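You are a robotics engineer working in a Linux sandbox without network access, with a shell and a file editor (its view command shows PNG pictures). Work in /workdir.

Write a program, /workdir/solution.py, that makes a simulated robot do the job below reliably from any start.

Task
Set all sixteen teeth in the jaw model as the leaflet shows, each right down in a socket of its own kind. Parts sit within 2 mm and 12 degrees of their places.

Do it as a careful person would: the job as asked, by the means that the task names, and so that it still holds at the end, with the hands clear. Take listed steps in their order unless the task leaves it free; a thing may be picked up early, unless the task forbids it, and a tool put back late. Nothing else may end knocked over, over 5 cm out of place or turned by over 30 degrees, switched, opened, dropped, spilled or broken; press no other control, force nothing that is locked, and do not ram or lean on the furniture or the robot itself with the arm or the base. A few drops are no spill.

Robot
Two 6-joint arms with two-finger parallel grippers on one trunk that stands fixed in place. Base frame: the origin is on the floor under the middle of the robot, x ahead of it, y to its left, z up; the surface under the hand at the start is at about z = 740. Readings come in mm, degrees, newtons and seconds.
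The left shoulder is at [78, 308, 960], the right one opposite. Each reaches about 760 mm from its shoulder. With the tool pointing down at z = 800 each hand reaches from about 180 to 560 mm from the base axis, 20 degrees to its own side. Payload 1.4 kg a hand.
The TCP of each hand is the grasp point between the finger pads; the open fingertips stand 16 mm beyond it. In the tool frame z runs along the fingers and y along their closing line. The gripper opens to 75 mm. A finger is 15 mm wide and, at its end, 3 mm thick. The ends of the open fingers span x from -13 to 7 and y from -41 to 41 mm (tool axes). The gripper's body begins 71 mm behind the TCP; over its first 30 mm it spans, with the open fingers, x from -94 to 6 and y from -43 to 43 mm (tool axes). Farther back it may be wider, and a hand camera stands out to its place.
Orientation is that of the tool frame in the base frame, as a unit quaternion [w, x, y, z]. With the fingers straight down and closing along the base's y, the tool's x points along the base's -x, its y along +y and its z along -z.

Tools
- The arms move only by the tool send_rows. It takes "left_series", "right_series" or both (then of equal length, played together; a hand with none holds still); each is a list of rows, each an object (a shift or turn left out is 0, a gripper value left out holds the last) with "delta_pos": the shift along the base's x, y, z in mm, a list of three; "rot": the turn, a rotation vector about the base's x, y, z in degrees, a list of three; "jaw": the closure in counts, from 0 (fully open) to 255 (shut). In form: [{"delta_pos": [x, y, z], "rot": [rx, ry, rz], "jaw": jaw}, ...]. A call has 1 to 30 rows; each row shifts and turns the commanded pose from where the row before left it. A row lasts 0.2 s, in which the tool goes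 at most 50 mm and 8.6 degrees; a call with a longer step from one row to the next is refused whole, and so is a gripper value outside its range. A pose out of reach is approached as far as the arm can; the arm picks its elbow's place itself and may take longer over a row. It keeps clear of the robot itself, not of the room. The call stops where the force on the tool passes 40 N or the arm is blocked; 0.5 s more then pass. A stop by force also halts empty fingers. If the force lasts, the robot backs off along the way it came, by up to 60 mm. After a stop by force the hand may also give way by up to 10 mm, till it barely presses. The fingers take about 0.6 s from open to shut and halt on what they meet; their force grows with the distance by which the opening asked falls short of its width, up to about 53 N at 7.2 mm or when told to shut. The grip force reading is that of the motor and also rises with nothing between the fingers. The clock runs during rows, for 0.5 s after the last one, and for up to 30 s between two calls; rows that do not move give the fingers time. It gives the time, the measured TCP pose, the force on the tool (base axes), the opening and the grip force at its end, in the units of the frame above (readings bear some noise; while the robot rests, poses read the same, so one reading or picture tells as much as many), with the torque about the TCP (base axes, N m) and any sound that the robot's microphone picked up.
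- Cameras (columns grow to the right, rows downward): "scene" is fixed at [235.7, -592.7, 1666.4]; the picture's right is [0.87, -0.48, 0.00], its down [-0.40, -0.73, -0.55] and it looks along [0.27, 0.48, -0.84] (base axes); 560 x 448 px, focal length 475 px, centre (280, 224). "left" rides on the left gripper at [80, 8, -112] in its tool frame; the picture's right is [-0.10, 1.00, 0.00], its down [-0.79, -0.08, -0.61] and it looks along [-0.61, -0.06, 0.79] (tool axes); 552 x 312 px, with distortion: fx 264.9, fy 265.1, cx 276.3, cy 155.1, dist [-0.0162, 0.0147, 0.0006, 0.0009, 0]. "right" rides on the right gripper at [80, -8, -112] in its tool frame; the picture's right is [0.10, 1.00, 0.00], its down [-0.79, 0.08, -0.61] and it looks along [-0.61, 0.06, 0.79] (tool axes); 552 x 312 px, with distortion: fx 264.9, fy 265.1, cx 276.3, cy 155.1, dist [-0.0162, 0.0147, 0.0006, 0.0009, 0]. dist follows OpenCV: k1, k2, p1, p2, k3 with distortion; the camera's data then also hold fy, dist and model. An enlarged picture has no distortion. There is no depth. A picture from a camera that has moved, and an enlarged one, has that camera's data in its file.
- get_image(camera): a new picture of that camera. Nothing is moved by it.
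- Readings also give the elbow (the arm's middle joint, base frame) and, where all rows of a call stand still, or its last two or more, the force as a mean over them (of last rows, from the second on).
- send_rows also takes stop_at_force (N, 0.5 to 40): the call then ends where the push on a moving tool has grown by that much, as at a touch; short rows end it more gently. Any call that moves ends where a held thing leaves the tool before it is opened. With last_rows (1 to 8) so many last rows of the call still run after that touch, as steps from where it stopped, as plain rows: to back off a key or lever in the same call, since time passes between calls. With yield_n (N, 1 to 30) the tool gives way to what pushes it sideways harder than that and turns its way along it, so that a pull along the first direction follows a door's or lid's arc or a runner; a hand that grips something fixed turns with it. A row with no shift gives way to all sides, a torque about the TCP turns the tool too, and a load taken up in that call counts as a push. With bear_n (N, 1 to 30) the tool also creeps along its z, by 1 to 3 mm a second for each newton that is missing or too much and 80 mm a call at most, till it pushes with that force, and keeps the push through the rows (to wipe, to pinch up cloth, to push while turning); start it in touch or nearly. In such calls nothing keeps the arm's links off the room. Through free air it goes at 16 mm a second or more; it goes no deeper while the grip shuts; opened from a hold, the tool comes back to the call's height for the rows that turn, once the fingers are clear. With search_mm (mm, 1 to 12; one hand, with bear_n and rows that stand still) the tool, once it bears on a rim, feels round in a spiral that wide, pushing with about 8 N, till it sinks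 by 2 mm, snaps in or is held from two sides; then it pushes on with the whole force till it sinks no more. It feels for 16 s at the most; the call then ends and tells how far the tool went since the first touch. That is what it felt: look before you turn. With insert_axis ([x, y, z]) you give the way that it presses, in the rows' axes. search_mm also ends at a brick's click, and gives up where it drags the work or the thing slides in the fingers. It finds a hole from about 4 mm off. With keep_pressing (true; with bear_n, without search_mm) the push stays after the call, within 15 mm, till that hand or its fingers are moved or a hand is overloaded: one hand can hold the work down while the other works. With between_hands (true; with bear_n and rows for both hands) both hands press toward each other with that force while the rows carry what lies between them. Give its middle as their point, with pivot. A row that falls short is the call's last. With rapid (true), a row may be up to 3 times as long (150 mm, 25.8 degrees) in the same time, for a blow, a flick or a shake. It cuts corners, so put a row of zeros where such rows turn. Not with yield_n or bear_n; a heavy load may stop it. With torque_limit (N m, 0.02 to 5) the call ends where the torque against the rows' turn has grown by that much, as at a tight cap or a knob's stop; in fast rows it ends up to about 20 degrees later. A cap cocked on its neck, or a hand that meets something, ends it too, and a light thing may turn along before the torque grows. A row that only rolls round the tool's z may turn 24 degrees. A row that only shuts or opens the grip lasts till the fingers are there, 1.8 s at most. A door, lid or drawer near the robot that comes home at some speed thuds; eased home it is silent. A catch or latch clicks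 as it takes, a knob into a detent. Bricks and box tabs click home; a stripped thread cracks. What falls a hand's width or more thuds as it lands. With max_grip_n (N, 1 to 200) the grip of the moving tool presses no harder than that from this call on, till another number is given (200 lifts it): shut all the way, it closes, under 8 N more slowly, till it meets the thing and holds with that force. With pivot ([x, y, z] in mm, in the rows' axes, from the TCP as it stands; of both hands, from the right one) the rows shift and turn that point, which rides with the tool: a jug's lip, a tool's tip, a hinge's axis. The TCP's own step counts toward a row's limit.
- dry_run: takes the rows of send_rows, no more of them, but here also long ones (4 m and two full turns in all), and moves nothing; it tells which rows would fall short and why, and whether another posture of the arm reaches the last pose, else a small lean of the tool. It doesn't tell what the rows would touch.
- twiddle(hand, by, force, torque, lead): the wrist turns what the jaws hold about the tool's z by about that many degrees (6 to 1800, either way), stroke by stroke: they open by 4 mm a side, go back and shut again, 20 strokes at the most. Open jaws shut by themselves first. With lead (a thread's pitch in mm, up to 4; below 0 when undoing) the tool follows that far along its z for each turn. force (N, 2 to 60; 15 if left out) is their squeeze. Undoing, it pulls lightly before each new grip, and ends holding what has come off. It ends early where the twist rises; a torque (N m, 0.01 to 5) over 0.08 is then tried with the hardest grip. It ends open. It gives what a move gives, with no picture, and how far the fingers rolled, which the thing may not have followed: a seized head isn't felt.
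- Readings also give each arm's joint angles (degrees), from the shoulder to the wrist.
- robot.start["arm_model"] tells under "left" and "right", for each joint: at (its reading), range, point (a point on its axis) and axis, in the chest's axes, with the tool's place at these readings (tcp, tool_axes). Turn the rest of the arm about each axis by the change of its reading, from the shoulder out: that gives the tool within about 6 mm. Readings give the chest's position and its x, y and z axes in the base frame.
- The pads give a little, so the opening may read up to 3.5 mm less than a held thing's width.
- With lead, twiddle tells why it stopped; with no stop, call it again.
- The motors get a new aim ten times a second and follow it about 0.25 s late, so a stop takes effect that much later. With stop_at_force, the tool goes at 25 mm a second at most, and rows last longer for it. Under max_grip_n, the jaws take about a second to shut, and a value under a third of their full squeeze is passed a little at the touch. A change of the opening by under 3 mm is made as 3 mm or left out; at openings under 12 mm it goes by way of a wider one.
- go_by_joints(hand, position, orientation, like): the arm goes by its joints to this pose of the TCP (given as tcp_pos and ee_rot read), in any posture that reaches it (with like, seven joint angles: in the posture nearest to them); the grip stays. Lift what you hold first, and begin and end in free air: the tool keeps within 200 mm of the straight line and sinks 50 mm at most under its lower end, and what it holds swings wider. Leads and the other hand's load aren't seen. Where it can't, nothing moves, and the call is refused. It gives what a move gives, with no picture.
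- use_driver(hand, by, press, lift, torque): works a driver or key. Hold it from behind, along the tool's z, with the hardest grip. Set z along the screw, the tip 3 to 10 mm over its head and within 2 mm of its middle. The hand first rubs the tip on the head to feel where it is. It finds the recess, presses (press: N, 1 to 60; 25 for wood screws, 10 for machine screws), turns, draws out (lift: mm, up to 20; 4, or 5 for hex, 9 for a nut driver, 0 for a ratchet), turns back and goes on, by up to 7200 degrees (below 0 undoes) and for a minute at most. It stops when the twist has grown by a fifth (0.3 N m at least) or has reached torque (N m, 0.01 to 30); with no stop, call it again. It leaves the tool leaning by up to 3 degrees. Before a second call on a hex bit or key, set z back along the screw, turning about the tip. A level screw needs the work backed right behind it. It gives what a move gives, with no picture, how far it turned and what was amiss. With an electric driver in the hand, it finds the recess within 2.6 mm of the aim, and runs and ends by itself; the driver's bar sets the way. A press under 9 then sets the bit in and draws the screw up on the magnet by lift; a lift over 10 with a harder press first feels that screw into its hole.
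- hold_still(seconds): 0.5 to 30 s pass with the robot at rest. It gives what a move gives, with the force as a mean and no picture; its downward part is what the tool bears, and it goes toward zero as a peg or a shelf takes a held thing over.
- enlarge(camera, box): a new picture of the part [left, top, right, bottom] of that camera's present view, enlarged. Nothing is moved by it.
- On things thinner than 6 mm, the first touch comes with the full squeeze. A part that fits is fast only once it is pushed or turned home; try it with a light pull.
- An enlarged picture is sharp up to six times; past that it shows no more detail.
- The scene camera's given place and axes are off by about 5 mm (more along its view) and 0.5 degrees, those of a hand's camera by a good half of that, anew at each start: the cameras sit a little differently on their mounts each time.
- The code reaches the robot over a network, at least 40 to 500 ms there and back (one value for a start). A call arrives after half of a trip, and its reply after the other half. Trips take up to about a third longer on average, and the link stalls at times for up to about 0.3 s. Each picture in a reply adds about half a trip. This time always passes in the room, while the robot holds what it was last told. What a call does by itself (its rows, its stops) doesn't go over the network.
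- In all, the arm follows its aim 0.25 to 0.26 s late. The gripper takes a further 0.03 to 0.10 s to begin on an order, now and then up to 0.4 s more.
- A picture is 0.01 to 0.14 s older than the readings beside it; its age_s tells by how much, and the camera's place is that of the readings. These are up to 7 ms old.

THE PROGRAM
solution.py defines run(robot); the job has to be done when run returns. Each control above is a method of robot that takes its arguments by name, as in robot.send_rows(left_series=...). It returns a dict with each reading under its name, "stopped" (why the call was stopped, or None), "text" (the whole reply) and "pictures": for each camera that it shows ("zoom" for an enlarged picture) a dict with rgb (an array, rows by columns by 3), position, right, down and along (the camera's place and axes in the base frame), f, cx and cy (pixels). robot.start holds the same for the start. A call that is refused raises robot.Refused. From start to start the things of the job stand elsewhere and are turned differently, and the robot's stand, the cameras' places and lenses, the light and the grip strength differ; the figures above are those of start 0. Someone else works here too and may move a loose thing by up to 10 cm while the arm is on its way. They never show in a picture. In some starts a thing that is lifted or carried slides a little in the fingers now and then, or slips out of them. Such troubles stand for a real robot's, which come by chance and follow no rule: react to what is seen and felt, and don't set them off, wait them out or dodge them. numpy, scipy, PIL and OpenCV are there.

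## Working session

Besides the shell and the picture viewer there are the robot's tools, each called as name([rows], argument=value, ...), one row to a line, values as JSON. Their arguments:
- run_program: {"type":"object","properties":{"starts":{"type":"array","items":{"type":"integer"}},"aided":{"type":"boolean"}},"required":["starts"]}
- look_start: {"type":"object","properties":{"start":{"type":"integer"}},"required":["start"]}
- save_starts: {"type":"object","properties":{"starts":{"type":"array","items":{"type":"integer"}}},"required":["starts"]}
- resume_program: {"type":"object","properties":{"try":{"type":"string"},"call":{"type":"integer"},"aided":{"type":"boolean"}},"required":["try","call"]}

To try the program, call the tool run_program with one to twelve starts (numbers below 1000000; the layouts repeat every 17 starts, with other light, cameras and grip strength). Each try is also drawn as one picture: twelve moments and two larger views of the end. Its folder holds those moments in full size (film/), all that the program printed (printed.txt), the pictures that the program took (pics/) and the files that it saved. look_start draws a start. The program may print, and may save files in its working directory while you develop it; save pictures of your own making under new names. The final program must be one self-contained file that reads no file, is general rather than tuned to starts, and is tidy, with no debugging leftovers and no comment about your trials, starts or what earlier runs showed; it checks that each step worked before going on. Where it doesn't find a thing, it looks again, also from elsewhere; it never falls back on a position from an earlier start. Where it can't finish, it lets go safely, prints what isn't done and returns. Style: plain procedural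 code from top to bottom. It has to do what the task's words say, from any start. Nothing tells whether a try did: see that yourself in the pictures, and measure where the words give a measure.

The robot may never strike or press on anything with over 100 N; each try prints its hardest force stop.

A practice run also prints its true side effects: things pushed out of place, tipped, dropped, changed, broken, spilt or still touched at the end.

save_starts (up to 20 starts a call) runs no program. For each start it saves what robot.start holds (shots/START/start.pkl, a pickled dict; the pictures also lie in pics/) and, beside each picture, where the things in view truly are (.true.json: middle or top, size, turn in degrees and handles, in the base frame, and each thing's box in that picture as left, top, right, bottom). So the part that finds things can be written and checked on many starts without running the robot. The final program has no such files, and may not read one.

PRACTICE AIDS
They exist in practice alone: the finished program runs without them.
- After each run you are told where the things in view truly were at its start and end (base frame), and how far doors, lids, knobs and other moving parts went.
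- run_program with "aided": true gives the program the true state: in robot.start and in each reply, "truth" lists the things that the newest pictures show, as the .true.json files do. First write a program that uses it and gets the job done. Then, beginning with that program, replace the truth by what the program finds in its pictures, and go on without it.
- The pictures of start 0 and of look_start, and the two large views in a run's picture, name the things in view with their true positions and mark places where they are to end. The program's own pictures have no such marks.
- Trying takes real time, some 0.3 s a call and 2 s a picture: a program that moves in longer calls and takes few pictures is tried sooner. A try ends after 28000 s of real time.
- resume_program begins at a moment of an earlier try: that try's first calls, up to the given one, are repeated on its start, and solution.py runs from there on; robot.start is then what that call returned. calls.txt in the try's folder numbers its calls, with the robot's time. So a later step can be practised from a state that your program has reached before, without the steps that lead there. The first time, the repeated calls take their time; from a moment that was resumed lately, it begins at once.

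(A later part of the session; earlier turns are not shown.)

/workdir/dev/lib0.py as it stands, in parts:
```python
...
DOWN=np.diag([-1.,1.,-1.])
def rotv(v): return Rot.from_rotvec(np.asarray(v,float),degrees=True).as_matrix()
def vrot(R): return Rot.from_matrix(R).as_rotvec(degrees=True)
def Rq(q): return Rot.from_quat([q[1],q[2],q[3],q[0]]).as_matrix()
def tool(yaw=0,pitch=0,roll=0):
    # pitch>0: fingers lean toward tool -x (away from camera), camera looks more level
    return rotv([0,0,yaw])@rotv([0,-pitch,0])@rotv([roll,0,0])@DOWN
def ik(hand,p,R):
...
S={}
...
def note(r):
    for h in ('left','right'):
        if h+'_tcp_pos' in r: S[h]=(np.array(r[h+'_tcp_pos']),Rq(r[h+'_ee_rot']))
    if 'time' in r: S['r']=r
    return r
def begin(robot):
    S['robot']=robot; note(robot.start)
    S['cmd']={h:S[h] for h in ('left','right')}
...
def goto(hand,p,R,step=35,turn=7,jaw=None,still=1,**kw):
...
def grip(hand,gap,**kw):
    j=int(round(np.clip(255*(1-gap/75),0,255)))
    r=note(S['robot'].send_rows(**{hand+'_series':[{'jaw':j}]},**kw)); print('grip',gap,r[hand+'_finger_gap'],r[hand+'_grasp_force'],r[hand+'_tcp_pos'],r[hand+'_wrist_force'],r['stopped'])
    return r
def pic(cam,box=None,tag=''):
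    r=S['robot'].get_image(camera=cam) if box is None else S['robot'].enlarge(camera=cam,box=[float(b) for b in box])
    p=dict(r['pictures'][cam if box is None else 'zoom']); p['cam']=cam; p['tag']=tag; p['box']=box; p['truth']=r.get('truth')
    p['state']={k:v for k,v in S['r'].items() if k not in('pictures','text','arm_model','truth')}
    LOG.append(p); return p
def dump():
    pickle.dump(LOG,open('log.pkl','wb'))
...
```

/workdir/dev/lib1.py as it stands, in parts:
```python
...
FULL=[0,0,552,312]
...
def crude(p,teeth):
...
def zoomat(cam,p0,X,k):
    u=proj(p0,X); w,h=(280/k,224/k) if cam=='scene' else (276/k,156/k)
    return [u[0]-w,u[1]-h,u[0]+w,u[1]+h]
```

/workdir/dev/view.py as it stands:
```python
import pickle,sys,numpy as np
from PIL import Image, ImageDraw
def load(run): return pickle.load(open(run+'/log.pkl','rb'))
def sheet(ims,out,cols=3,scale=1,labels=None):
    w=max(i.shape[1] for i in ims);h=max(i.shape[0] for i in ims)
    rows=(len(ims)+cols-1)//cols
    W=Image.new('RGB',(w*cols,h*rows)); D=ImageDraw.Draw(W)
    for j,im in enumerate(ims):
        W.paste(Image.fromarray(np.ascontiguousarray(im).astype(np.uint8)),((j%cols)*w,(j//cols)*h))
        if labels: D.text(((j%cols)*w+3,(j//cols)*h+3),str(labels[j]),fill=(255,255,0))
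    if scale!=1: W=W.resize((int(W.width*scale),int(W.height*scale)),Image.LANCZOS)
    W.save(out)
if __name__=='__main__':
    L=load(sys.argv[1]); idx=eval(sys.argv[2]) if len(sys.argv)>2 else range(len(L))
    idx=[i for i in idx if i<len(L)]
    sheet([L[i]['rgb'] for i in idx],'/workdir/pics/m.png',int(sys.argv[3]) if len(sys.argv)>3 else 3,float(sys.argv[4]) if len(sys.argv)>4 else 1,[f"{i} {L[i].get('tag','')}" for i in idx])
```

View /workdir/pics/m.png

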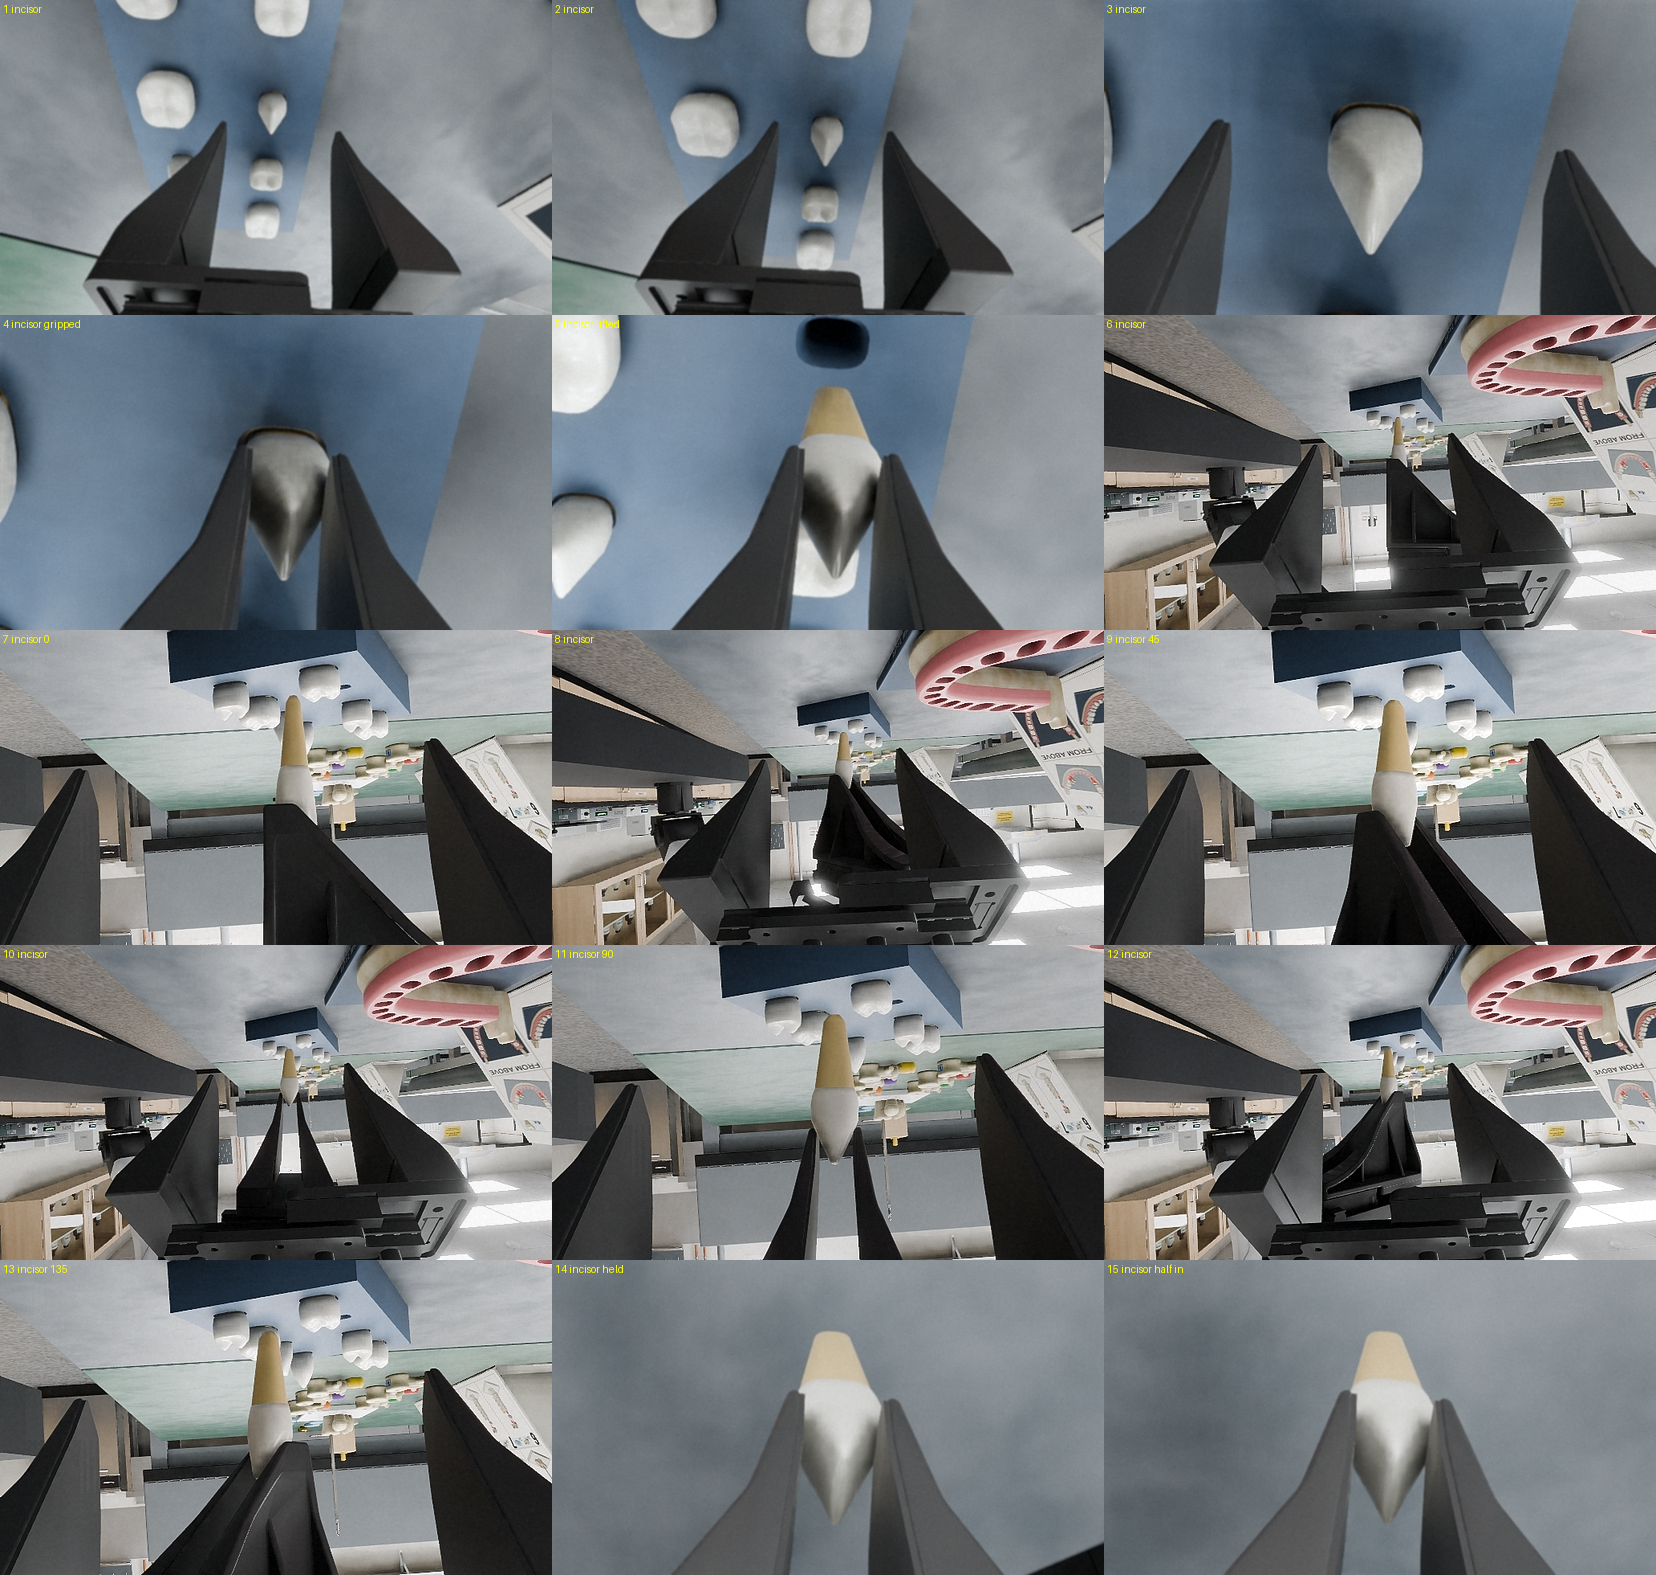

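```bash
cd /workdir; cat > dev/reach.py <<'EOF'
import sys; sys.path.insert(0,'/workdir/dev')
from lib0 import *
import json
SK=pickle.load(open('dev/jawfit.pkl','rb'))[0]; JP=pickle.load(open('dev/jawposes.pkl','rb'))
G=np.array([0,0,9.])
def ok(h,g,R,m=6):
    q,mm=ik(h,np.asarray(g)-R@G,R)
    return mm>m and abs(q[3])<85 and abs(q[5])<113 and 6<q[4]<174
def teeth(s):
    T={}
    for c in ['scene','left','right']:
        for t in json.load(open(f'shots/{s}/pics/000_{c}.true.json'))['things']:
            if 'tooth' in t['name']: T[tuple(t['centre'])]=t
    return list(T.values())
if __name__=='__main__':
  for s in range(17):
    if s in (7,16): continue
    o,yaw=JP[s]; R=rotv([0,0,yaw])[:2,:2]; txt=''
    for sg in (1,-1):
        for k in range(7,-1,-1):
            xy=o+R@(SK[k,:2]*[1,sg]); d=yaw+sg*SK[k,2]; res=[]
            for h in ('left','right'):
                f=[ph for ph in range(-25,70) for fl in (0,180) if all(ok(h,[*xy,z],tool(d+fl,ph)) for z in (812,840))]
                res.append(min(f,key=abs) if f else None)
            txt+=' '+'/'.join('--' if r is None else f'{r:2d}' for r in res)
        txt+=' |'
    print(s,txt)
  print()
  for s in range(17):
    txt=''
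    for t in sorted(teeth(s),key=lambda t:(t['centre'][1]<-50,t['name'])):
        h='left' if t['centre'][1]>-50 else 'right'; res=[]
        for ph in (0,20,40):
            f=[ro for ro in range(-40,41) for fl in (0,180) if all(ok(h,[*t['centre'][:2],z],tool(t['yaw']+fl,ph,ro)) for z in (785,825))]
            res.append(abs(min(f,key=abs)) if f else 99)
        txt+=f" {t['name'][0]}"+(','.join(map(str,res)) if any(res) else '')
    print(s,txt)
EOF
time python3 dev/reach.py
```

```text
0  56/58 48/49 41/40 37/32 35/26 -22/20 --/16 50/12 | --/36 67/29 55/22 46/16 39/11 34/ 0 32/ 0 35/-1 |
1  43/63 36/53 29/44 24/36 20/30  0/24 --/19  0/16 | 63/39 53/32 43/25 36/20 30/16 24/ 0 21/ 0 19/-9 |
2  48/-- 41/68 34/55 30/47 28/40 -11/34 --/33 -9/37 | --/58 61/50 50/43 42/38 36/36 29/-24 26/-- 26/60 |
3  61/40 53/33 46/24 42/17 42/12 53/ 6 --/ 0 59/ 0 | --/19 --/12 60/ 3 51/ 0 44/ 0 38/ 0 36/ 0 40/ 0 |
4  50/54 43/46 37/37 32/29 30/23 -15/18 --/13 -14/ 8 | --/34 63/27 52/19 43/13 37/ 8 31/ 0 28/ 0 28/ 0 |
5  34/-- 27/67 19/55 13/46  7/39  0/33  0/29  0/30 | 52/51 44/45 35/38 28/34 22/33 16/-25 11/--  6/-15 |
6  35/-- 28/-- 21/57 14/48  9/41  0/35  0/32  0/34 | 54/56 45/48 36/42 29/38 23/37 18/49 13/--  8/43 |
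8  54/53 46/45 39/36 35/29 33/23 -18/17 --/12 44/ 7 | --/31 65/25 53/17 44/10 38/ 4 32/ 0 30/ 0 32/ 0 |
9  30/-- 23/-- 15/58  8/49  2/42  0/36  0/34  0/37 | 50/58 42/50 33/44 26/39 20/39 14/49  9/--  3/51 |
10  57/59 50/50 43/40 39/33 38/27 49/21 --/17 49/14 | --/39 --/32 58/25 48/19 42/14 36/ 0 33/ 0 36/ 0 |
11  25/-- 18/-- 10/60  3/51  0/44  0/38  0/36  0/40 | 46/61 38/53 30/46 22/42 17/42 11/53  5/--  0/61 |
12  43/63 36/53 29/44 24/36 21/30  0/24 --/20  0/18 | 66/43 56/36 46/28 38/23 32/19 26/ 0 22/-- 20/ 0 |
13  27/-- 20/-- 12/66  5/55  0/48  0/41  0/41  0/47 | 47/68 39/59 30/51 23/47 18/48 12/62  6/--  0/-- |
14  57/50 49/42 42/33 37/26 36/20 -22/14 --/ 9 55/ 3 | --/27 67/20 55/12 46/ 5 40/ 0 34/ 0 32/ 0 35/ 0 |
15  44/-- 37/62 30/51 24/42 21/36 -6/29 --/26  0/24 | 63/46 53/40 43/33 35/29 30/27 24/-11 21/-- 19/-10 |

0  c14,13,13 i i14,14,12 m m13,13,13 p p15,15,11 w c i i m m p p w
1  c i i m m p p w c i i m m p p w
2  c0,0,1 i i m m p p1,1,0 w c i i m m p p w
3  c i3,0,0 i28,13,0 m m17,6,0 p14,0,0 p99,24,7 w28,8,0 c i i m m p p w
4  c i i m m p p w c i i m m p p w
5  c i i5,5,0 m m1,1,0 p p21,9,1 w6,0,0 c i i m m p p w
6  c i i m m p p w c i m m p p w
7  c i i m m p p6,0,0 w c i i m m p p w
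8  c i i m m p p w c i i m m p p w
9  c8,7,0 i i m3,0,0 m3,3,0 p p w c i i m m p p w4,0,0
10  c3,3,5 i i4,4,2 m m3,3,3 p p6,6,1 w c i i1,0,0 m m p p w10,0,0
11  c i i m m p p w c i i m m p p w
12  c2,2,1 i i1,1,2 m m1,1,3 p p2,2,0 w c i i m m p p w
13  c i i m m p p w c i i m m p1,0,0 p w16,4,0
14  c6,6,5 i i11,11,5 m m8,8,4 p p16,16,7 w12,1,0 c i i m m p p w
15  c i i m m p p w c i i7,7,3 m5,5,6 m p p5,5,4 w10,10,4
16  c15,0,0 i i m m4,0,0 p p w c i i m m p p w
real	0m14.454s
user	0m14.555s
sys	0m0.056s
```

```bash
cd /workdir; cat > dev/t2.py <<'EOF'
import sys; sys.path.insert(0,'/workdir/dev')
from lib0 import *
from view import *
L=load('runs/006_start0'); M=load('runs/005_start0')
ims=[]
for p,cs in ((L[3],[(118,135),(460,160)]),(L[14],[(240,145),(335,145)]),(M[4],[(135,165),(432,190)]),(L[11],[(82,150),(433,125)])):
    for c in cs:
        ims.append(cv2.resize(p['rgb'][c[1]-30:c[1]+40,c[0]-35:c[0]+35],None,fx=6,fy=6,interpolation=cv2.INTER_CUBIC))
sheet(ims,'pics/m.png',4)
EOF
python3 dev/t2.py
```

```text
(no output)
```

View /workdir/pics/m.png

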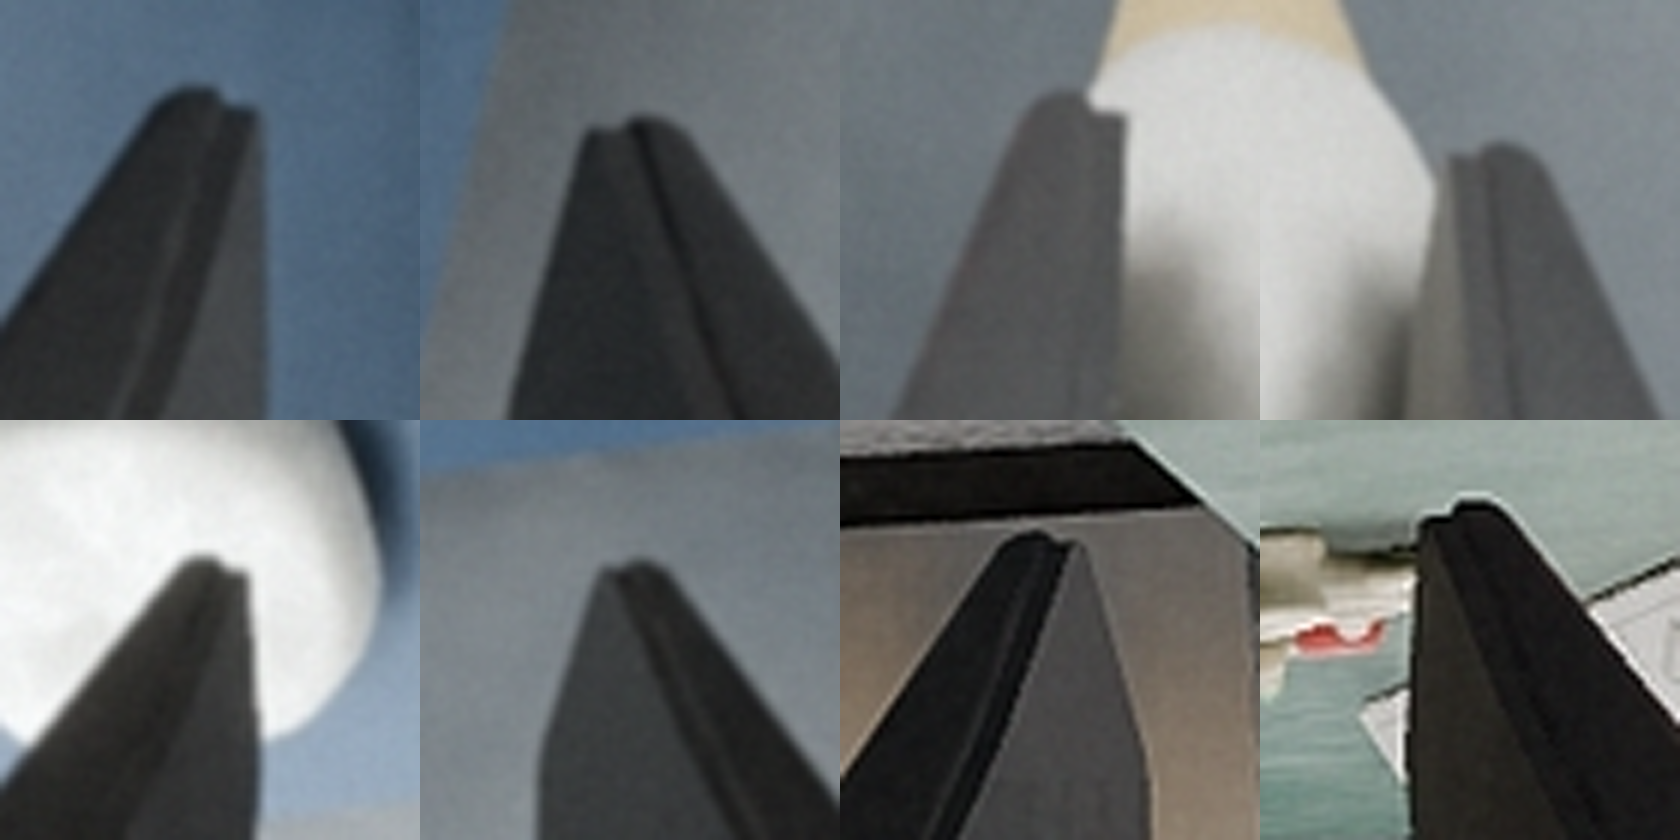

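```bash
cd /workdir/dev; cat >> lib0.py <<'EOF'
def fk(hand,q):
    s=1 if hand=='left' else -1
    a,b,c=np.radians([-s*q[0],q[1],q[1]+q[2]-13.77]); d=q[1]+q[2]+q[3]
    A=rotv([0,0,-s*q[0]])
    W=np.array([60,s*300,960])+A@[20+264*np.sin(b)+252.2*np.sin(c)+74*np.sin(np.radians(d)),0,264*np.cos(b)+252.2*np.cos(c)+74*np.cos(np.radians(d))]
    R=A@rotv([0,d-180,0])@rotv([s*(q[4]-90),0,0])@rotv([0,0,s*q[5]])@DOWN
    return W-R@[-44,0,-166.3],R
def swing(hand,p,R,jaw=None):
    p0,R0=S['cmd'][hand]; q0=ik(hand,p0,R0)[0]; q1,m=ik(hand,p,R)
    if m<2 or abs(q1[3])>87 or abs(q1[5])>116: print('WARN reach',np.round(p),q1.round(),m)
    n=int(np.ceil(max(np.abs(q1-q0).max()/5.5,np.abs(q1-q0)[:3].max()/3,1))); rows=[]
    for i in range(1,n+1):
        p1,R1=fk(hand,q0+(q1-q0)*i/n); d=p1-p0; w=vrot(R1@R0.T); k=int(np.ceil(max(np.linalg.norm(d)/45,np.linalg.norm(w)/8,.1)))
        rows+=[{'delta_pos':(d/k).tolist(),'rot':(w/k).tolist()} for _ in range(k)]; p0,R0=p1,R1
    if jaw is not None: rows[0]['jaw']=jaw
    for i in range(0,len(rows),30): r=note(S['robot'].send_rows(**{hand+'_series':rows[i:i+30]}))
    S['cmd'][hand]=(p0,R0)
    e=S[hand][0]-p; w=vrot(S[hand][1]@R.T)
    print('swing',hand,np.round(p,1),'err',e.round(1),w.round(1),'gap',r[hand+'_finger_gap'],r[hand+'_grasp_force'],r['stopped'],r['time'])
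    if r['stopped'] or np.linalg.norm(e)>12: raise SystemExit(r['text'])
    return r
EOF
python3 - <<'EOF'
exec(open('lib0.py').read())
for h in ('left','right'):
    p,R=np.array([450,20,850.]),tool(-30,20,10); P,Q=fk(h,ik(h,p,R)[0]); print(P.round(2),vrot(Q@R.T).round(2))
from view import *
L=load('../runs/006_start0')
for p,h,uv in ((L[3],'right',[(125.8,123.0),(453.0,151.7)]),(L[14],'right',[(252.8,134.2),(331.7,140.8)]),(L[11],'left',[(86.5,140.3),(425,111.7)])):
    st=p['state']; R=Rq(st[h+'_ee_rot']); C=R.T@np.array([p['right'],p['down'],p['along']]).T; g=st[h+'_finger_gap']
    from scipy.optimize import least_squares
    def f(c):
        Y=(np.array([[6,-g/2,15],[6,g/2,15]])-c)@C
        return (Y[:,:2]/Y[:,2:]*p['f']+[p['cx'],p['cy']]-uv).ravel()
    r=least_squares(f,[80,0,-112]); print(h,p['f'],r.x,r.fun.round(1),R.T@(p['position']-st[h+'_tcp_pos']),C.T.round(4).tolist())
EOF
```

```text
[450.  20. 850.] [ 0.  0. -0.]
[450.  20. 850.] [ 0. -0. -0.]
right 792.2 [  77.51108051   -9.55391019 -102.72517278] [-0.   0.5  0.  -0.5] [  80.37623854   -7.1940997  -112.42973453] [[0.0978, 0.9953, -0.0002], [-0.7853, 0.0771, -0.6143], [-0.6114, 0.0602, 0.789]]
right 792.2 [  75.79222204   -9.23630726 -100.94964663] [ 0.  -0.2 -0.   0.2] [  79.93995895   -7.23944639 -112.76525785] [[0.0996, 0.9951, 0.0031], [-0.7875, 0.0808, -0.6111], [-0.6083, 0.0584, 0.7916]]
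left 686.3 [  84.06141567    6.73024628 -115.87267756] [ 0.   0.2 -0.  -0.2] [  79.98794109    6.35479127 -111.69411761] [[-0.0977, 0.9952, -0.0022], [-0.7861, -0.0785, -0.613], [-0.6103, -0.0581, 0.79]]
```

```bash
cd /workdir/dev; cat > e2.py <<'EOF'
def run(robot):
    begin(robot); h='right'; DEL=np.array([-3.5,-2,10.5])
    teeth=[t for t in robot.start['truth'] if t['centre'][1]<0 and 'tooth' in t['name']]
    try:
        for g in (75,50,25,10):
            for k in ('left','right'): grip(k,g); pic(k,[184,80,368,184],f'gap {g}')
        grip('left',75)
        swing('left',(400,250,980),tool(-45,25)); swing('left',(380,40,950),tool(-90,45))
        for name,xy in (('incisor',(443,-321)),('molar',(380,-339)),('canine',(413,-451)),('premolar',(460,-376)),('wisdom',(427,-265))):
            t=min(teeth,key=lambda t:np.hypot(*(np.array(t['centre'][:2])-xy))); c=np.array([*t['centre'][:2],795.])
            T=tool(t['yaw'],0)
            swing(h,c+[0,0,100],T,jaw=60)
            goto(h,c+[0,0,40],T)
            R,o=crude(pic(h,FULL,name),teeth); o=o+T@DEL
            goto(h,R@c+o,R@T,step=8); pic(h,FULL,name)
            grip(h,0,max_grip_n=20); pic(h,[184,80,368,184],name+' gripped')
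            goto(h,R@(c+[0,0,50])+o,R@T,step=10); pic(h,[184,80,368,184],name+' lifted')
            goto(h,c+[0,0,110],T)
            for yaw in (0,45,90):
                swing(h,(380,-60,940),tool(yaw,0))
                if name=='incisor' and yaw==0: pl=pic('left',FULL,name)
                q=pic('left',zoomat('left',pl,(380,-60,920),3.2),f'{name} {yaw}')
            pic(h,[184,80,368,184],name+' held')
            swing(h,c+[0,0,110],T)
            goto(h,R@(c+[0,0,40])+o,R@T); goto(h,R@(c+[0,0,15])+o,R@T,step=5); pic(h,[184,80,368,184],name+' half in')
            grip(h,55); pic(h,[184,80,368,184],name+' dropped')
            goto(h,c+[0,0,90],T)
    finally: dump()
EOF
cat lib0.py lib1.py e2.py > ../solution.py; python3 - <<'EOF'
exec(open('lib0.py').read()+open('lib1.py').read())
print(ik('left',(380,40,950),tool(-90,45)),ik('left',(400,250,980),tool(-45,25)))
for y in (0,45,90): print(ik('right',(380,-60,940),tool(y)))
EOF
```

```text
(array([ 28.46887941,  14.26578438, 101.02159332,  39.2263551 ,
        51.56687872, -52.51680778]), np.float64(142.45411631012024)) (array([  5.11351674,   4.92750791,  99.75941095,  55.62559037,
        74.27551427, -37.14129726]), np.float64(138.55694942274613))
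(array([33.39848847, 38.4501915 , 62.2402893 , 79.30951919, 90.        ,
       33.39848847]), np.float64(45.468558517704366))
(array([37.67363031, 40.71657566, 58.45885354, 80.82457079, 90.        ,
       -7.32636969]), np.float64(38.73769230348307))
(array([ 41.58905504,  36.15472681,  65.99311304,  77.85216015,
        90.        , -48.41094496]), np.float64(52.654886387918395))
```

run_program(starts=[0], aided=true)

```text
start 0: the program ran to its end; ended at 237 s after 142 calls; force stops 0; side effects: none; picture: runs/007_start0/film.png
truly, at the start (base frame, mm): incisor tooth middle [396.0, -395.0, 776.0], turned -74.0 degrees; incisor tooth middle [567.0, 264.0, 776.0], turned -91.0 degrees; incisor tooth middle [632.0, 204.0, 776.0], turned -91.0 degrees; incisor tooth middle [443.0, -321.0, 776.0], turned -74.0 degrees; canine tooth middle [635.0, 320.0, 778.0], turned -91.0 degrees; canine tooth middle [413.0, -451.0, 778.0], turned -74.0 degrees; premolar tooth middle [566.0, 206.0, 774.0], turned -91.0 degrees; premolar tooth middle [363.0, -284.0, 774.0], turned -74.0 degrees; premolar tooth middle [460.0, -376.0, 774.0], turned -74.0 degrees; premolar tooth middle [630.0, 146.0, 774.0], turned -91.0 degrees; molar tooth middle [569.0, 322.0, 773.0], turned -91.0 degrees; molar tooth middle [476.0, -432.0, 773.0], turned -74.0 degrees; molar tooth middle [380.0, -339.0, 773.0], turned -74.0 degrees; molar tooth middle [633.0, 262.0, 773.0], turned -91.0 degrees; wisdom tooth middle [427.0, -265.0, 772.0], turned -74.0 degrees; wisdom tooth middle [564.0, 148.0, 772.0], turned -91.0 degrees
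truly, at the end (base frame, mm): incisor tooth middle [396.0, -395.0, 776.0], turned -74.0 degrees; incisor tooth middle [567.0, 264.0, 776.0], turned -91.0 degrees; incisor tooth middle [632.0, 204.0, 776.0], turned -91.0 degrees; incisor tooth middle [443.0, -320.0, 776.0], turned -74.0 degrees; canine tooth middle [635.0, 320.0, 778.0], turned -91.0 degrees; canine tooth middle [413.0, -451.0, 778.0], turned -74.0 degrees; premolar tooth middle [566.0, 206.0, 774.0], turned -91.0 degrees; premolar tooth middle [364.0, -284.0, 774.0], turned -74.0 degrees; premolar tooth middle [460.0, -377.0, 774.0], turned -74.0 degrees; premolar tooth middle [630.0, 146.0, 774.0], turned -91.0 degrees; molar tooth middle [569.0, 322.0, 773.0], turned -91.0 degrees; molar tooth middle [476.0, -432.0, 773.0], turned -74.0 degrees; molar tooth middle [380.0, -339.0, 773.0], turned -73.0 degrees; molar tooth middle [633.0, 262.0, 773.0], turned -91.0 degrees; wisdom tooth middle [427.0, -265.0, 772.0], turned -74.0 degrees; wisdom tooth middle [564.0, 148.0, 772.0], turned -91.0 degrees
.1 -0.2 -0.3] gap 23.9 16.1 None 172.5
swing right [380 -60 940] err [ 0.5 -1.4 -1.5] [-0.2  0.4 -0.5] gap 23.9 16.1 None 175.6
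swing right [ 460. -376.  905.] err [-0.9  0.4 -1.9] [-0.1  0.1  0.1] gap 23.9 15.4 None 187.8
goto right [ 461.4 -376.6  831.2] err [-0.5  0.3 -1.1] [-0.2 -0.1 -0.1] F [3.7, -1.2, -0.8] gap 23.9 15.9 q [-16.0, 40.6, 0.0, 84.1, 54.8, 90.0, 58.1] None 189.4
goto right [ 461.6 -376.6  806.2] err [-0.3  0.3 -2. ] [-0.2 -0.   0. ] F [2.8, -1.6, -1.0] gap 23.9 15.6 q [-16.0, 43.2, 0.0, 85.9, 50.5, 90.0, 58.0] None 192.7
grip 55 54.9 0.1 [460.5, -376.9, 804.1] [0.5, 0.3, 0.2] None
goto right [ 460. -376.  885.] err [-0.4 -0.5 -4. ] [-0.   0.3 -0.2] F [-5.3, 2.2, -0.3] gap 54.9 0.1 q [-16.1, 37.8, 0.0, 76.7, 65.7, 90.0, 58.1] None 196.9
swing right [ 427. -265.  895.] err [-0.6  0.1 -1.8] [0.2 0.3 0. ] gap 58.0 0.0 None 198.9
goto right [ 427. -265.  835.] err [-0.1  0.3  1.3] [ 0.3 -0.2 -0.1] F [0.5, -0.1, 0.1] gap 58.0 0.0 q [-1.2, 30.0, 0.0, 100.2, 49.6, 89.8, 72.9] None 200.4
crude 4 [ 1.7  0.1 -0.6  2.5  0.8 11.7] 1.2
goto right [ 427.5 -263.8  794. ] err [ 1.3 -0.5  1.4] [-0.2 -0.2  0.3] F [0.3, -0.7, 0.8] gap 58.0 0.0 q [-1.7, 35.0, 0.0, 103.0, 41.9, 88.5, 72.6] None 203.2
grip 0 25.8 15.8 [427.8, -264.9, 793.3] [-1.9, 0.3, 0.1] None
goto right [ 427.6 -265.3  844. ] err [ 0.  -0.9 -3.1] [-0.1 -0.  -0.2] F [4.0, 0.2, -1.7] gap 25.8 15.7 q [-2.0, 30.0, 0.0, 99.2, 50.8, 88.3, 72.7] None 209.7
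goto right [ 427. -265.  905.] err [-1.9 -1.3 -1.5] [-0.   0.3 -0.3] F [-4.6, 0.3, -1.0] gap 25.8 16.0 q [-1.3, 25.2, 0.0, 91.2, 63.9, 90.0, 73.0] None 211.9
swing right [380 -60 940] err [-1.4  0.3 -0.5] [-0.1  0.1 -0.2] gap 25.8 16.4 None 215.2
swing right [380 -60 940] err [ 0.8 -1.6  0. ] [-0.1 -0.  -0.7] gap 25.8 15.6 None 218.1
swing right [380 -60 940] err [-0.7  0.4 -3.2] [-0.2  0.2 -0.3] gap 25.8 15.3 None 221.2
swing right [ 427. -265.  905.] err [ 0.9 -0.2 -2.6] [ 0.   0.  -0.1] gap 25.8 15.6 None 228.4
goto right [ 427.6 -265.   834. ] err [-0.3  0.6 -0.3] [-0.2 -0.1 -0. ] F [4.4, -0.9, -0.4] gap 25.8 15.4 q [-1.7, 30.6, 0.0, 100.1, 49.4, 88.5, 72.9] None 230.6
goto right [ 427.5 -264.3  809. ] err [0.8 0.1 0.3] [-0.2 -0.2  0.1] F [2.3, -0.7, -0.5] gap 25.8 15.9 q [-1.7, 33.4, 0.0, 101.9, 44.7, 88.5, 72.7] None 232.8
grip 55 54.9 0.1 [427.5, -265.2, 808.3] [-0.6, 1.0, -1.0] None
goto right [ 427. -265.  885.] err [-0.8  0.7 -1.9] [ 0.3  0.4 -0.1] F [1.5, 0.6, -0.4] gap 54.9 0.2 q [-1.1, 26.6, 0.0, 93.9, 59.8, 89.8, 73.0] None 236.9
```

```bash
cd /workdir; grep -E "^grip 0" runs/007_start0/printed.txt; python3 - <<'EOF'
import sys; sys.path.insert(0,'/workdir/dev')
from view import *
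L=load('runs/007_start0')
idx=[i for i,p in enumerate(L) if p['cam']=='left' and p['tag'].split()[-1] in('0','45','90')]
print([(i,p['tag']) for i,p in enumerate(L)])
sheet([L[i]['rgb'][:,120:440] for i in idx],'pics/m.png',6,1,[f"{i} {L[i]['tag']}" for i in idx])
idx=[i for i,p in enumerate(L) if p['cam']=='right' and p['tag'].split()[-1] in('gripped','lifted','in','dropped')]
sheet([L[i]['rgb'][:,80:480] for i in idx],'pics/m2.png',4,1,[f"{i} {L[i]['tag']}" for i in idx])
EOF
```

```text
grip 0 16.9 16.0 [443.1, -320.2, 797.0] [4.3, 0.0, -0.1] None
grip 0 29.8 16.0 [380.9, -338.9, 795.0] [-3.2, 1.4, -0.5] None
grip 0 20.9 16.3 [413.7, -450.9, 796.9] [-0.5, 1.0, 0.5] None
grip 0 23.9 15.7 [461.6, -378.2, 793.2] [-4.8, 1.2, 1.3] None
grip 0 25.8 15.8 [427.8, -264.9, 793.3] [-1.9, 0.3, 0.1] None
[(0, 'gap 75'), (1, 'gap 75'), (2, 'gap 50'), (3, 'gap 50'), (4, 'gap 25'), (5, 'gap 25'), (6, 'gap 10'), (7, 'gap 10'), (8, 'incisor'), (9, 'incisor'), (10, 'incisor gripped'), (11, 'incisor lifted'), (12, 'incisor'), (13, 'incisor 0'), (14, 'incisor 45'), (15, 'incisor 90'), (16, 'incisor held'), (17, 'incisor half in'), (18, 'incisor dropped'), (19, 'molar'), (20, 'molar'), (21, 'molar gripped'), (22, 'molar lifted'), (23, 'molar 0'), (24, 'molar 45'), (25, 'molar 90'), (26, 'molar held'), (27, 'molar half in'), (28, 'molar dropped'), (29, 'canine'), (30, 'canine'), (31, 'canine gripped'), (32, 'canine lifted'), (33, 'canine 0'), (34, 'canine 45'), (35, 'canine 90'), (36, 'canine held'), (37, 'canine half in'), (38, 'canine dropped'), (39, 'premolar'), (40, 'premolar'), (41, 'premolar gripped'), (42, 'premolar lifted'), (43, 'premolar 0'), (44, 'premolar 45'), (45, 'premolar 90'), (46, 'premolar held'), (47, 'premolar half in'), (48, 'premolar dropped'), (49, 'wisdom'), (50, 'wisdom'),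 (51, 'wisdom gripped'), (52, 'wisdom lifted'), (53, 'wisdom 0'), (54, 'wisdom 45'), (55, 'wisdom 90'), (56, 'wisdom held'), (57, 'wisdom half in'), (58, 'wisdom dropped')]
```

View /workdir/pics/m.png

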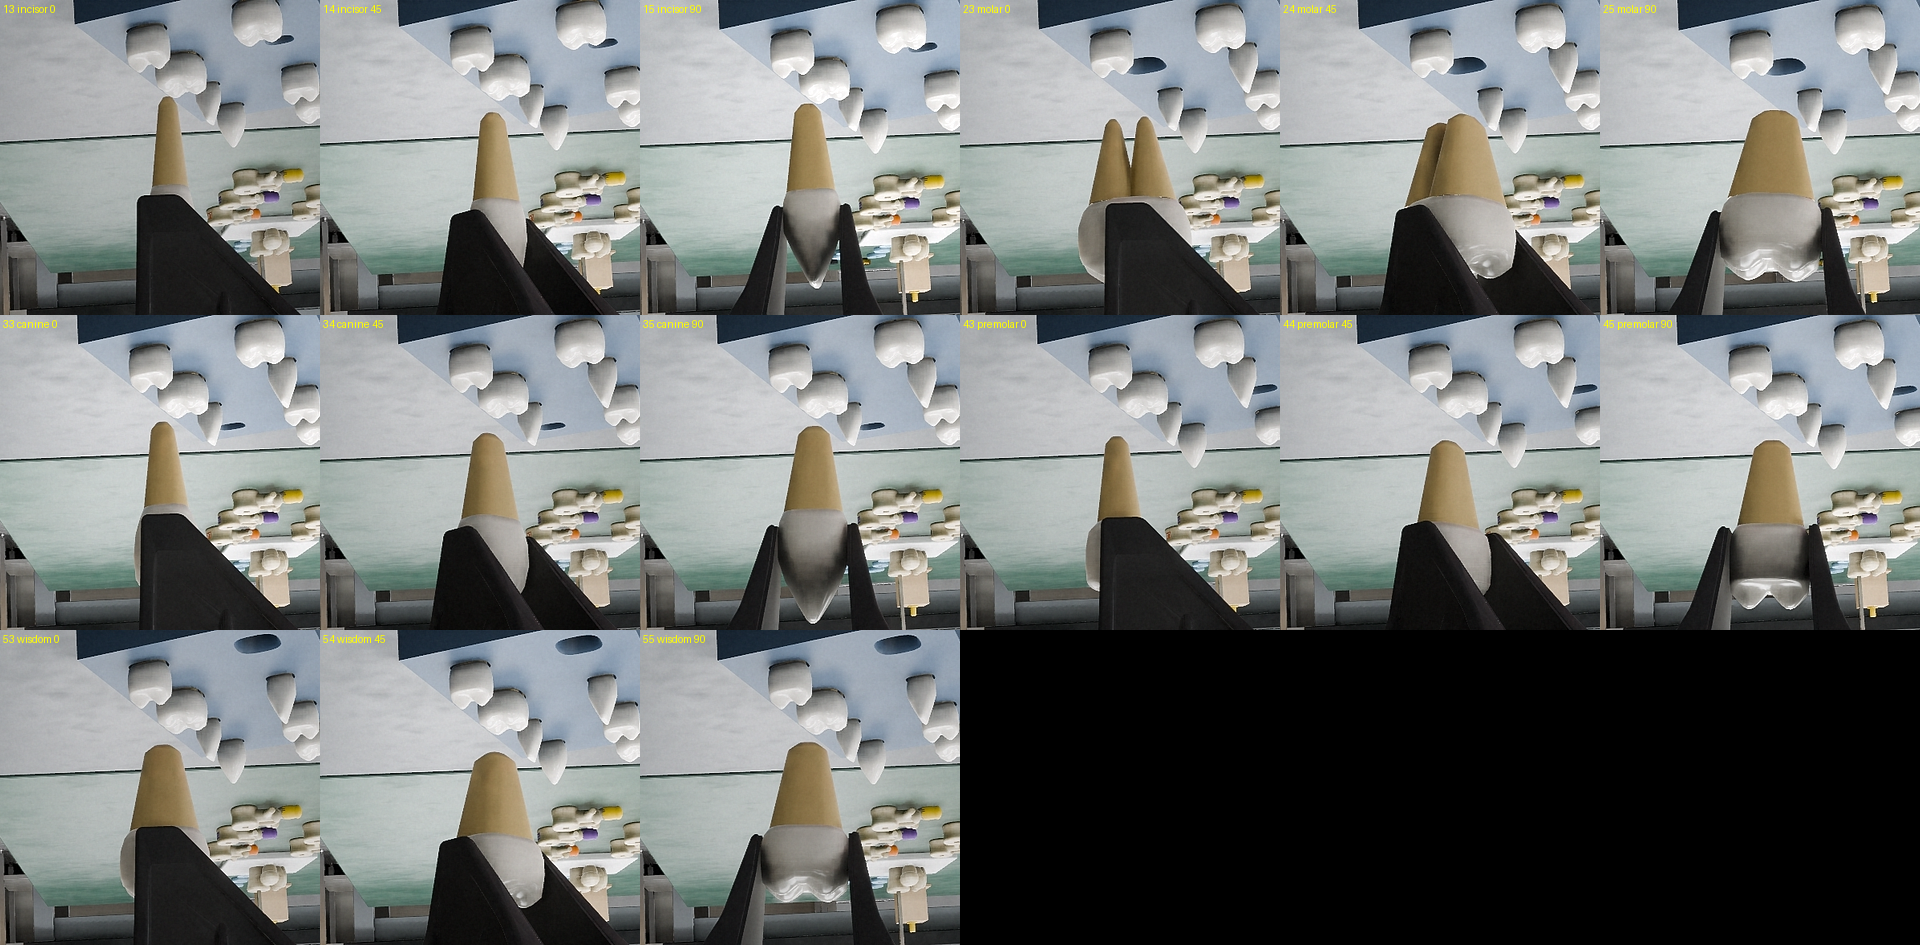

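View /workdir/pics/m2.png

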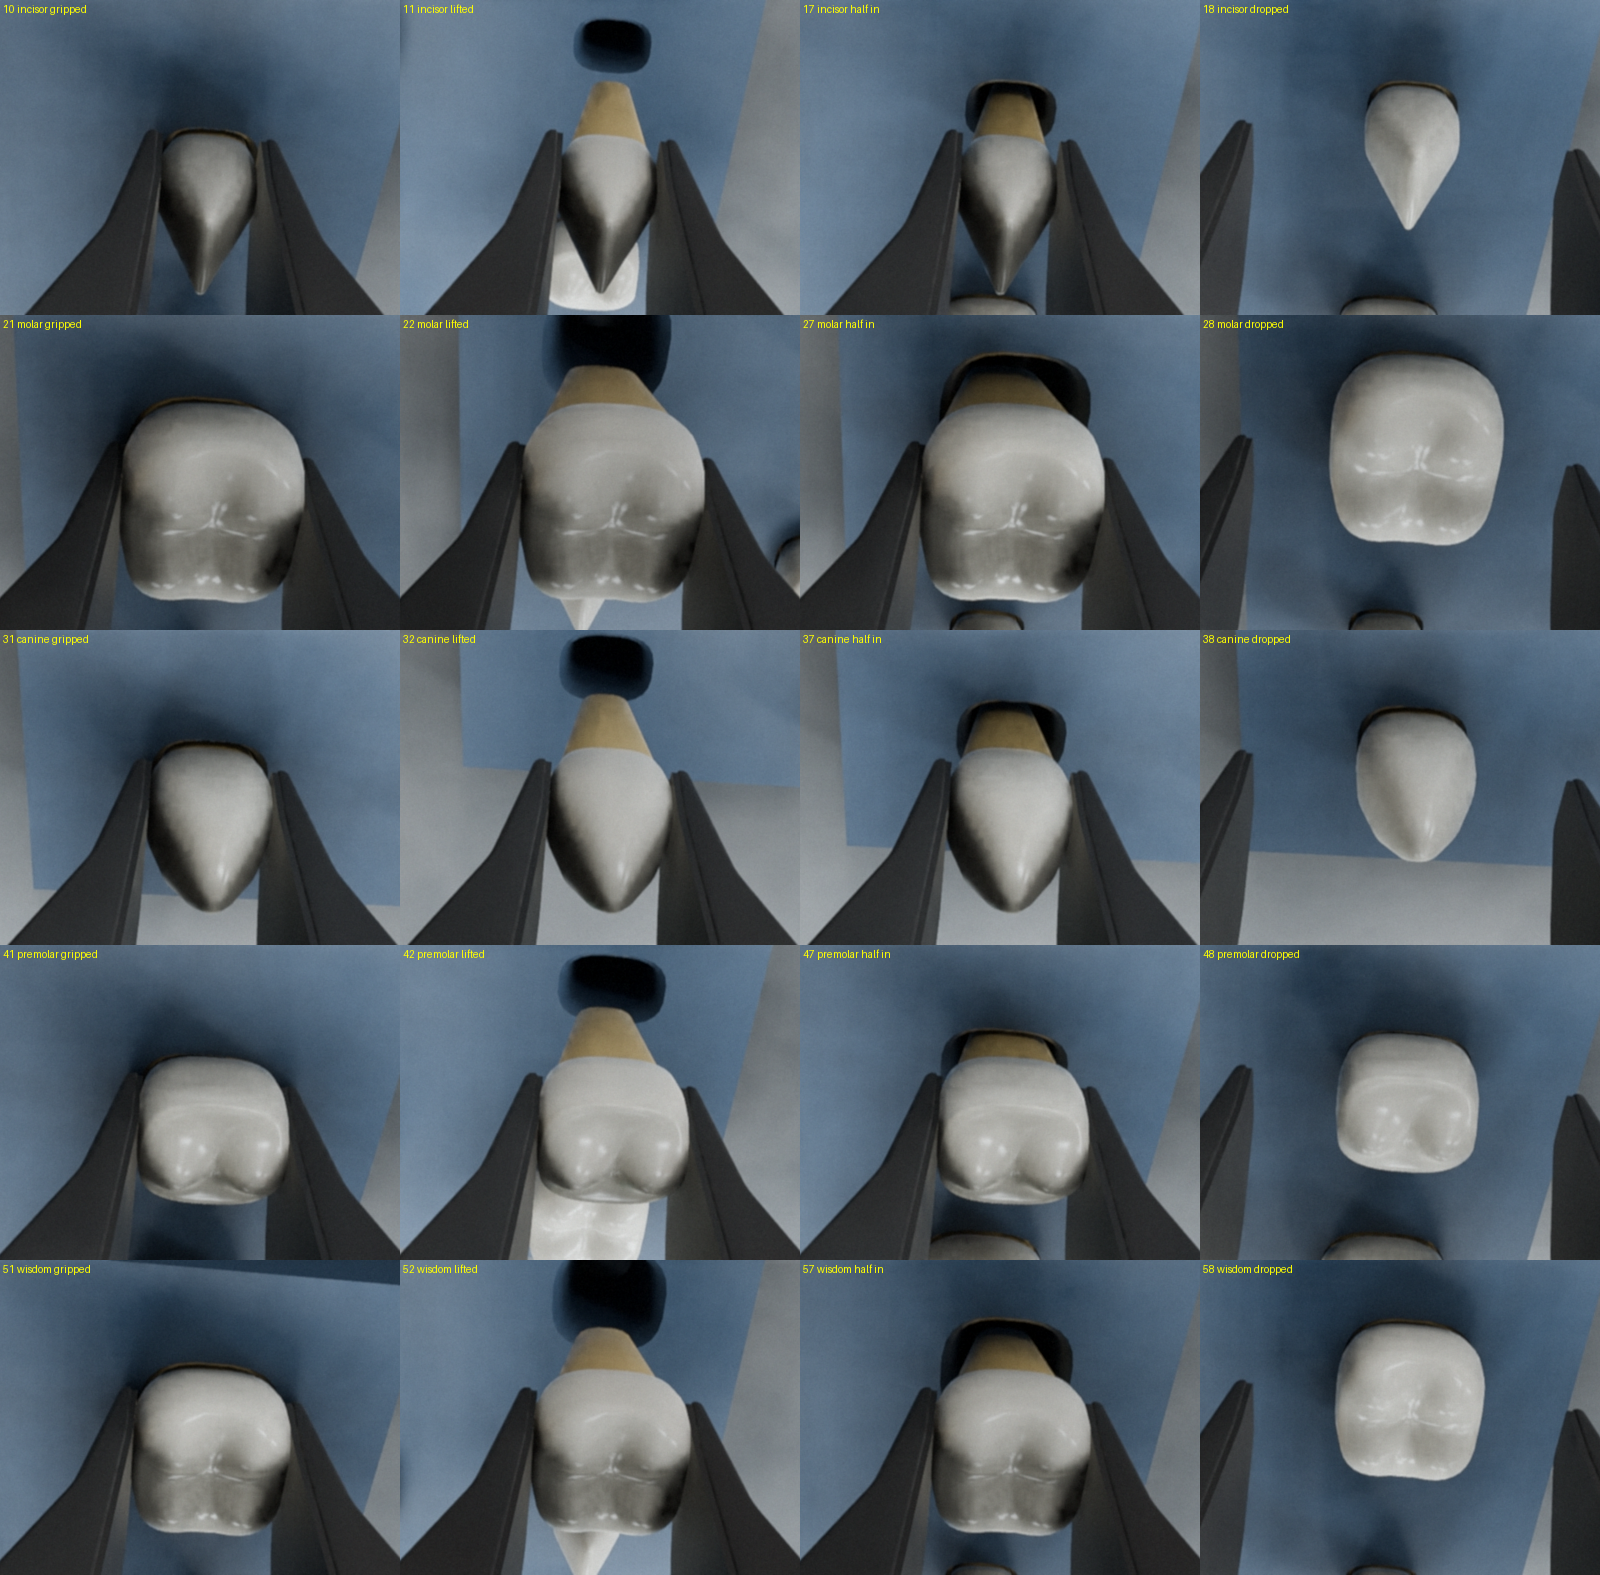

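```bash
cd /workdir; python3 - <<'EOF'
import sys; sys.path.insert(0,'/workdir/dev')
from view import *
import cv2
L=load('runs/007_start0')
ims=[]
for i,cx in ((15,290),(25,291),(35,293),(45,291),(55,286),(13,288),(23,293),(33,286),(43,277),(53,284)):
    im=L[i]['rgb'][90:315,cx-65:cx+65][::-1]
    im=(255*(im/255.)**.75).astype(np.uint8)
    ims.append(cv2.resize(im,None,fx=3,fy=3,interpolation=cv2.INTER_CUBIC))
sheet(ims,'pics/m.png',5)
EOF
```

```text
(no output)
```

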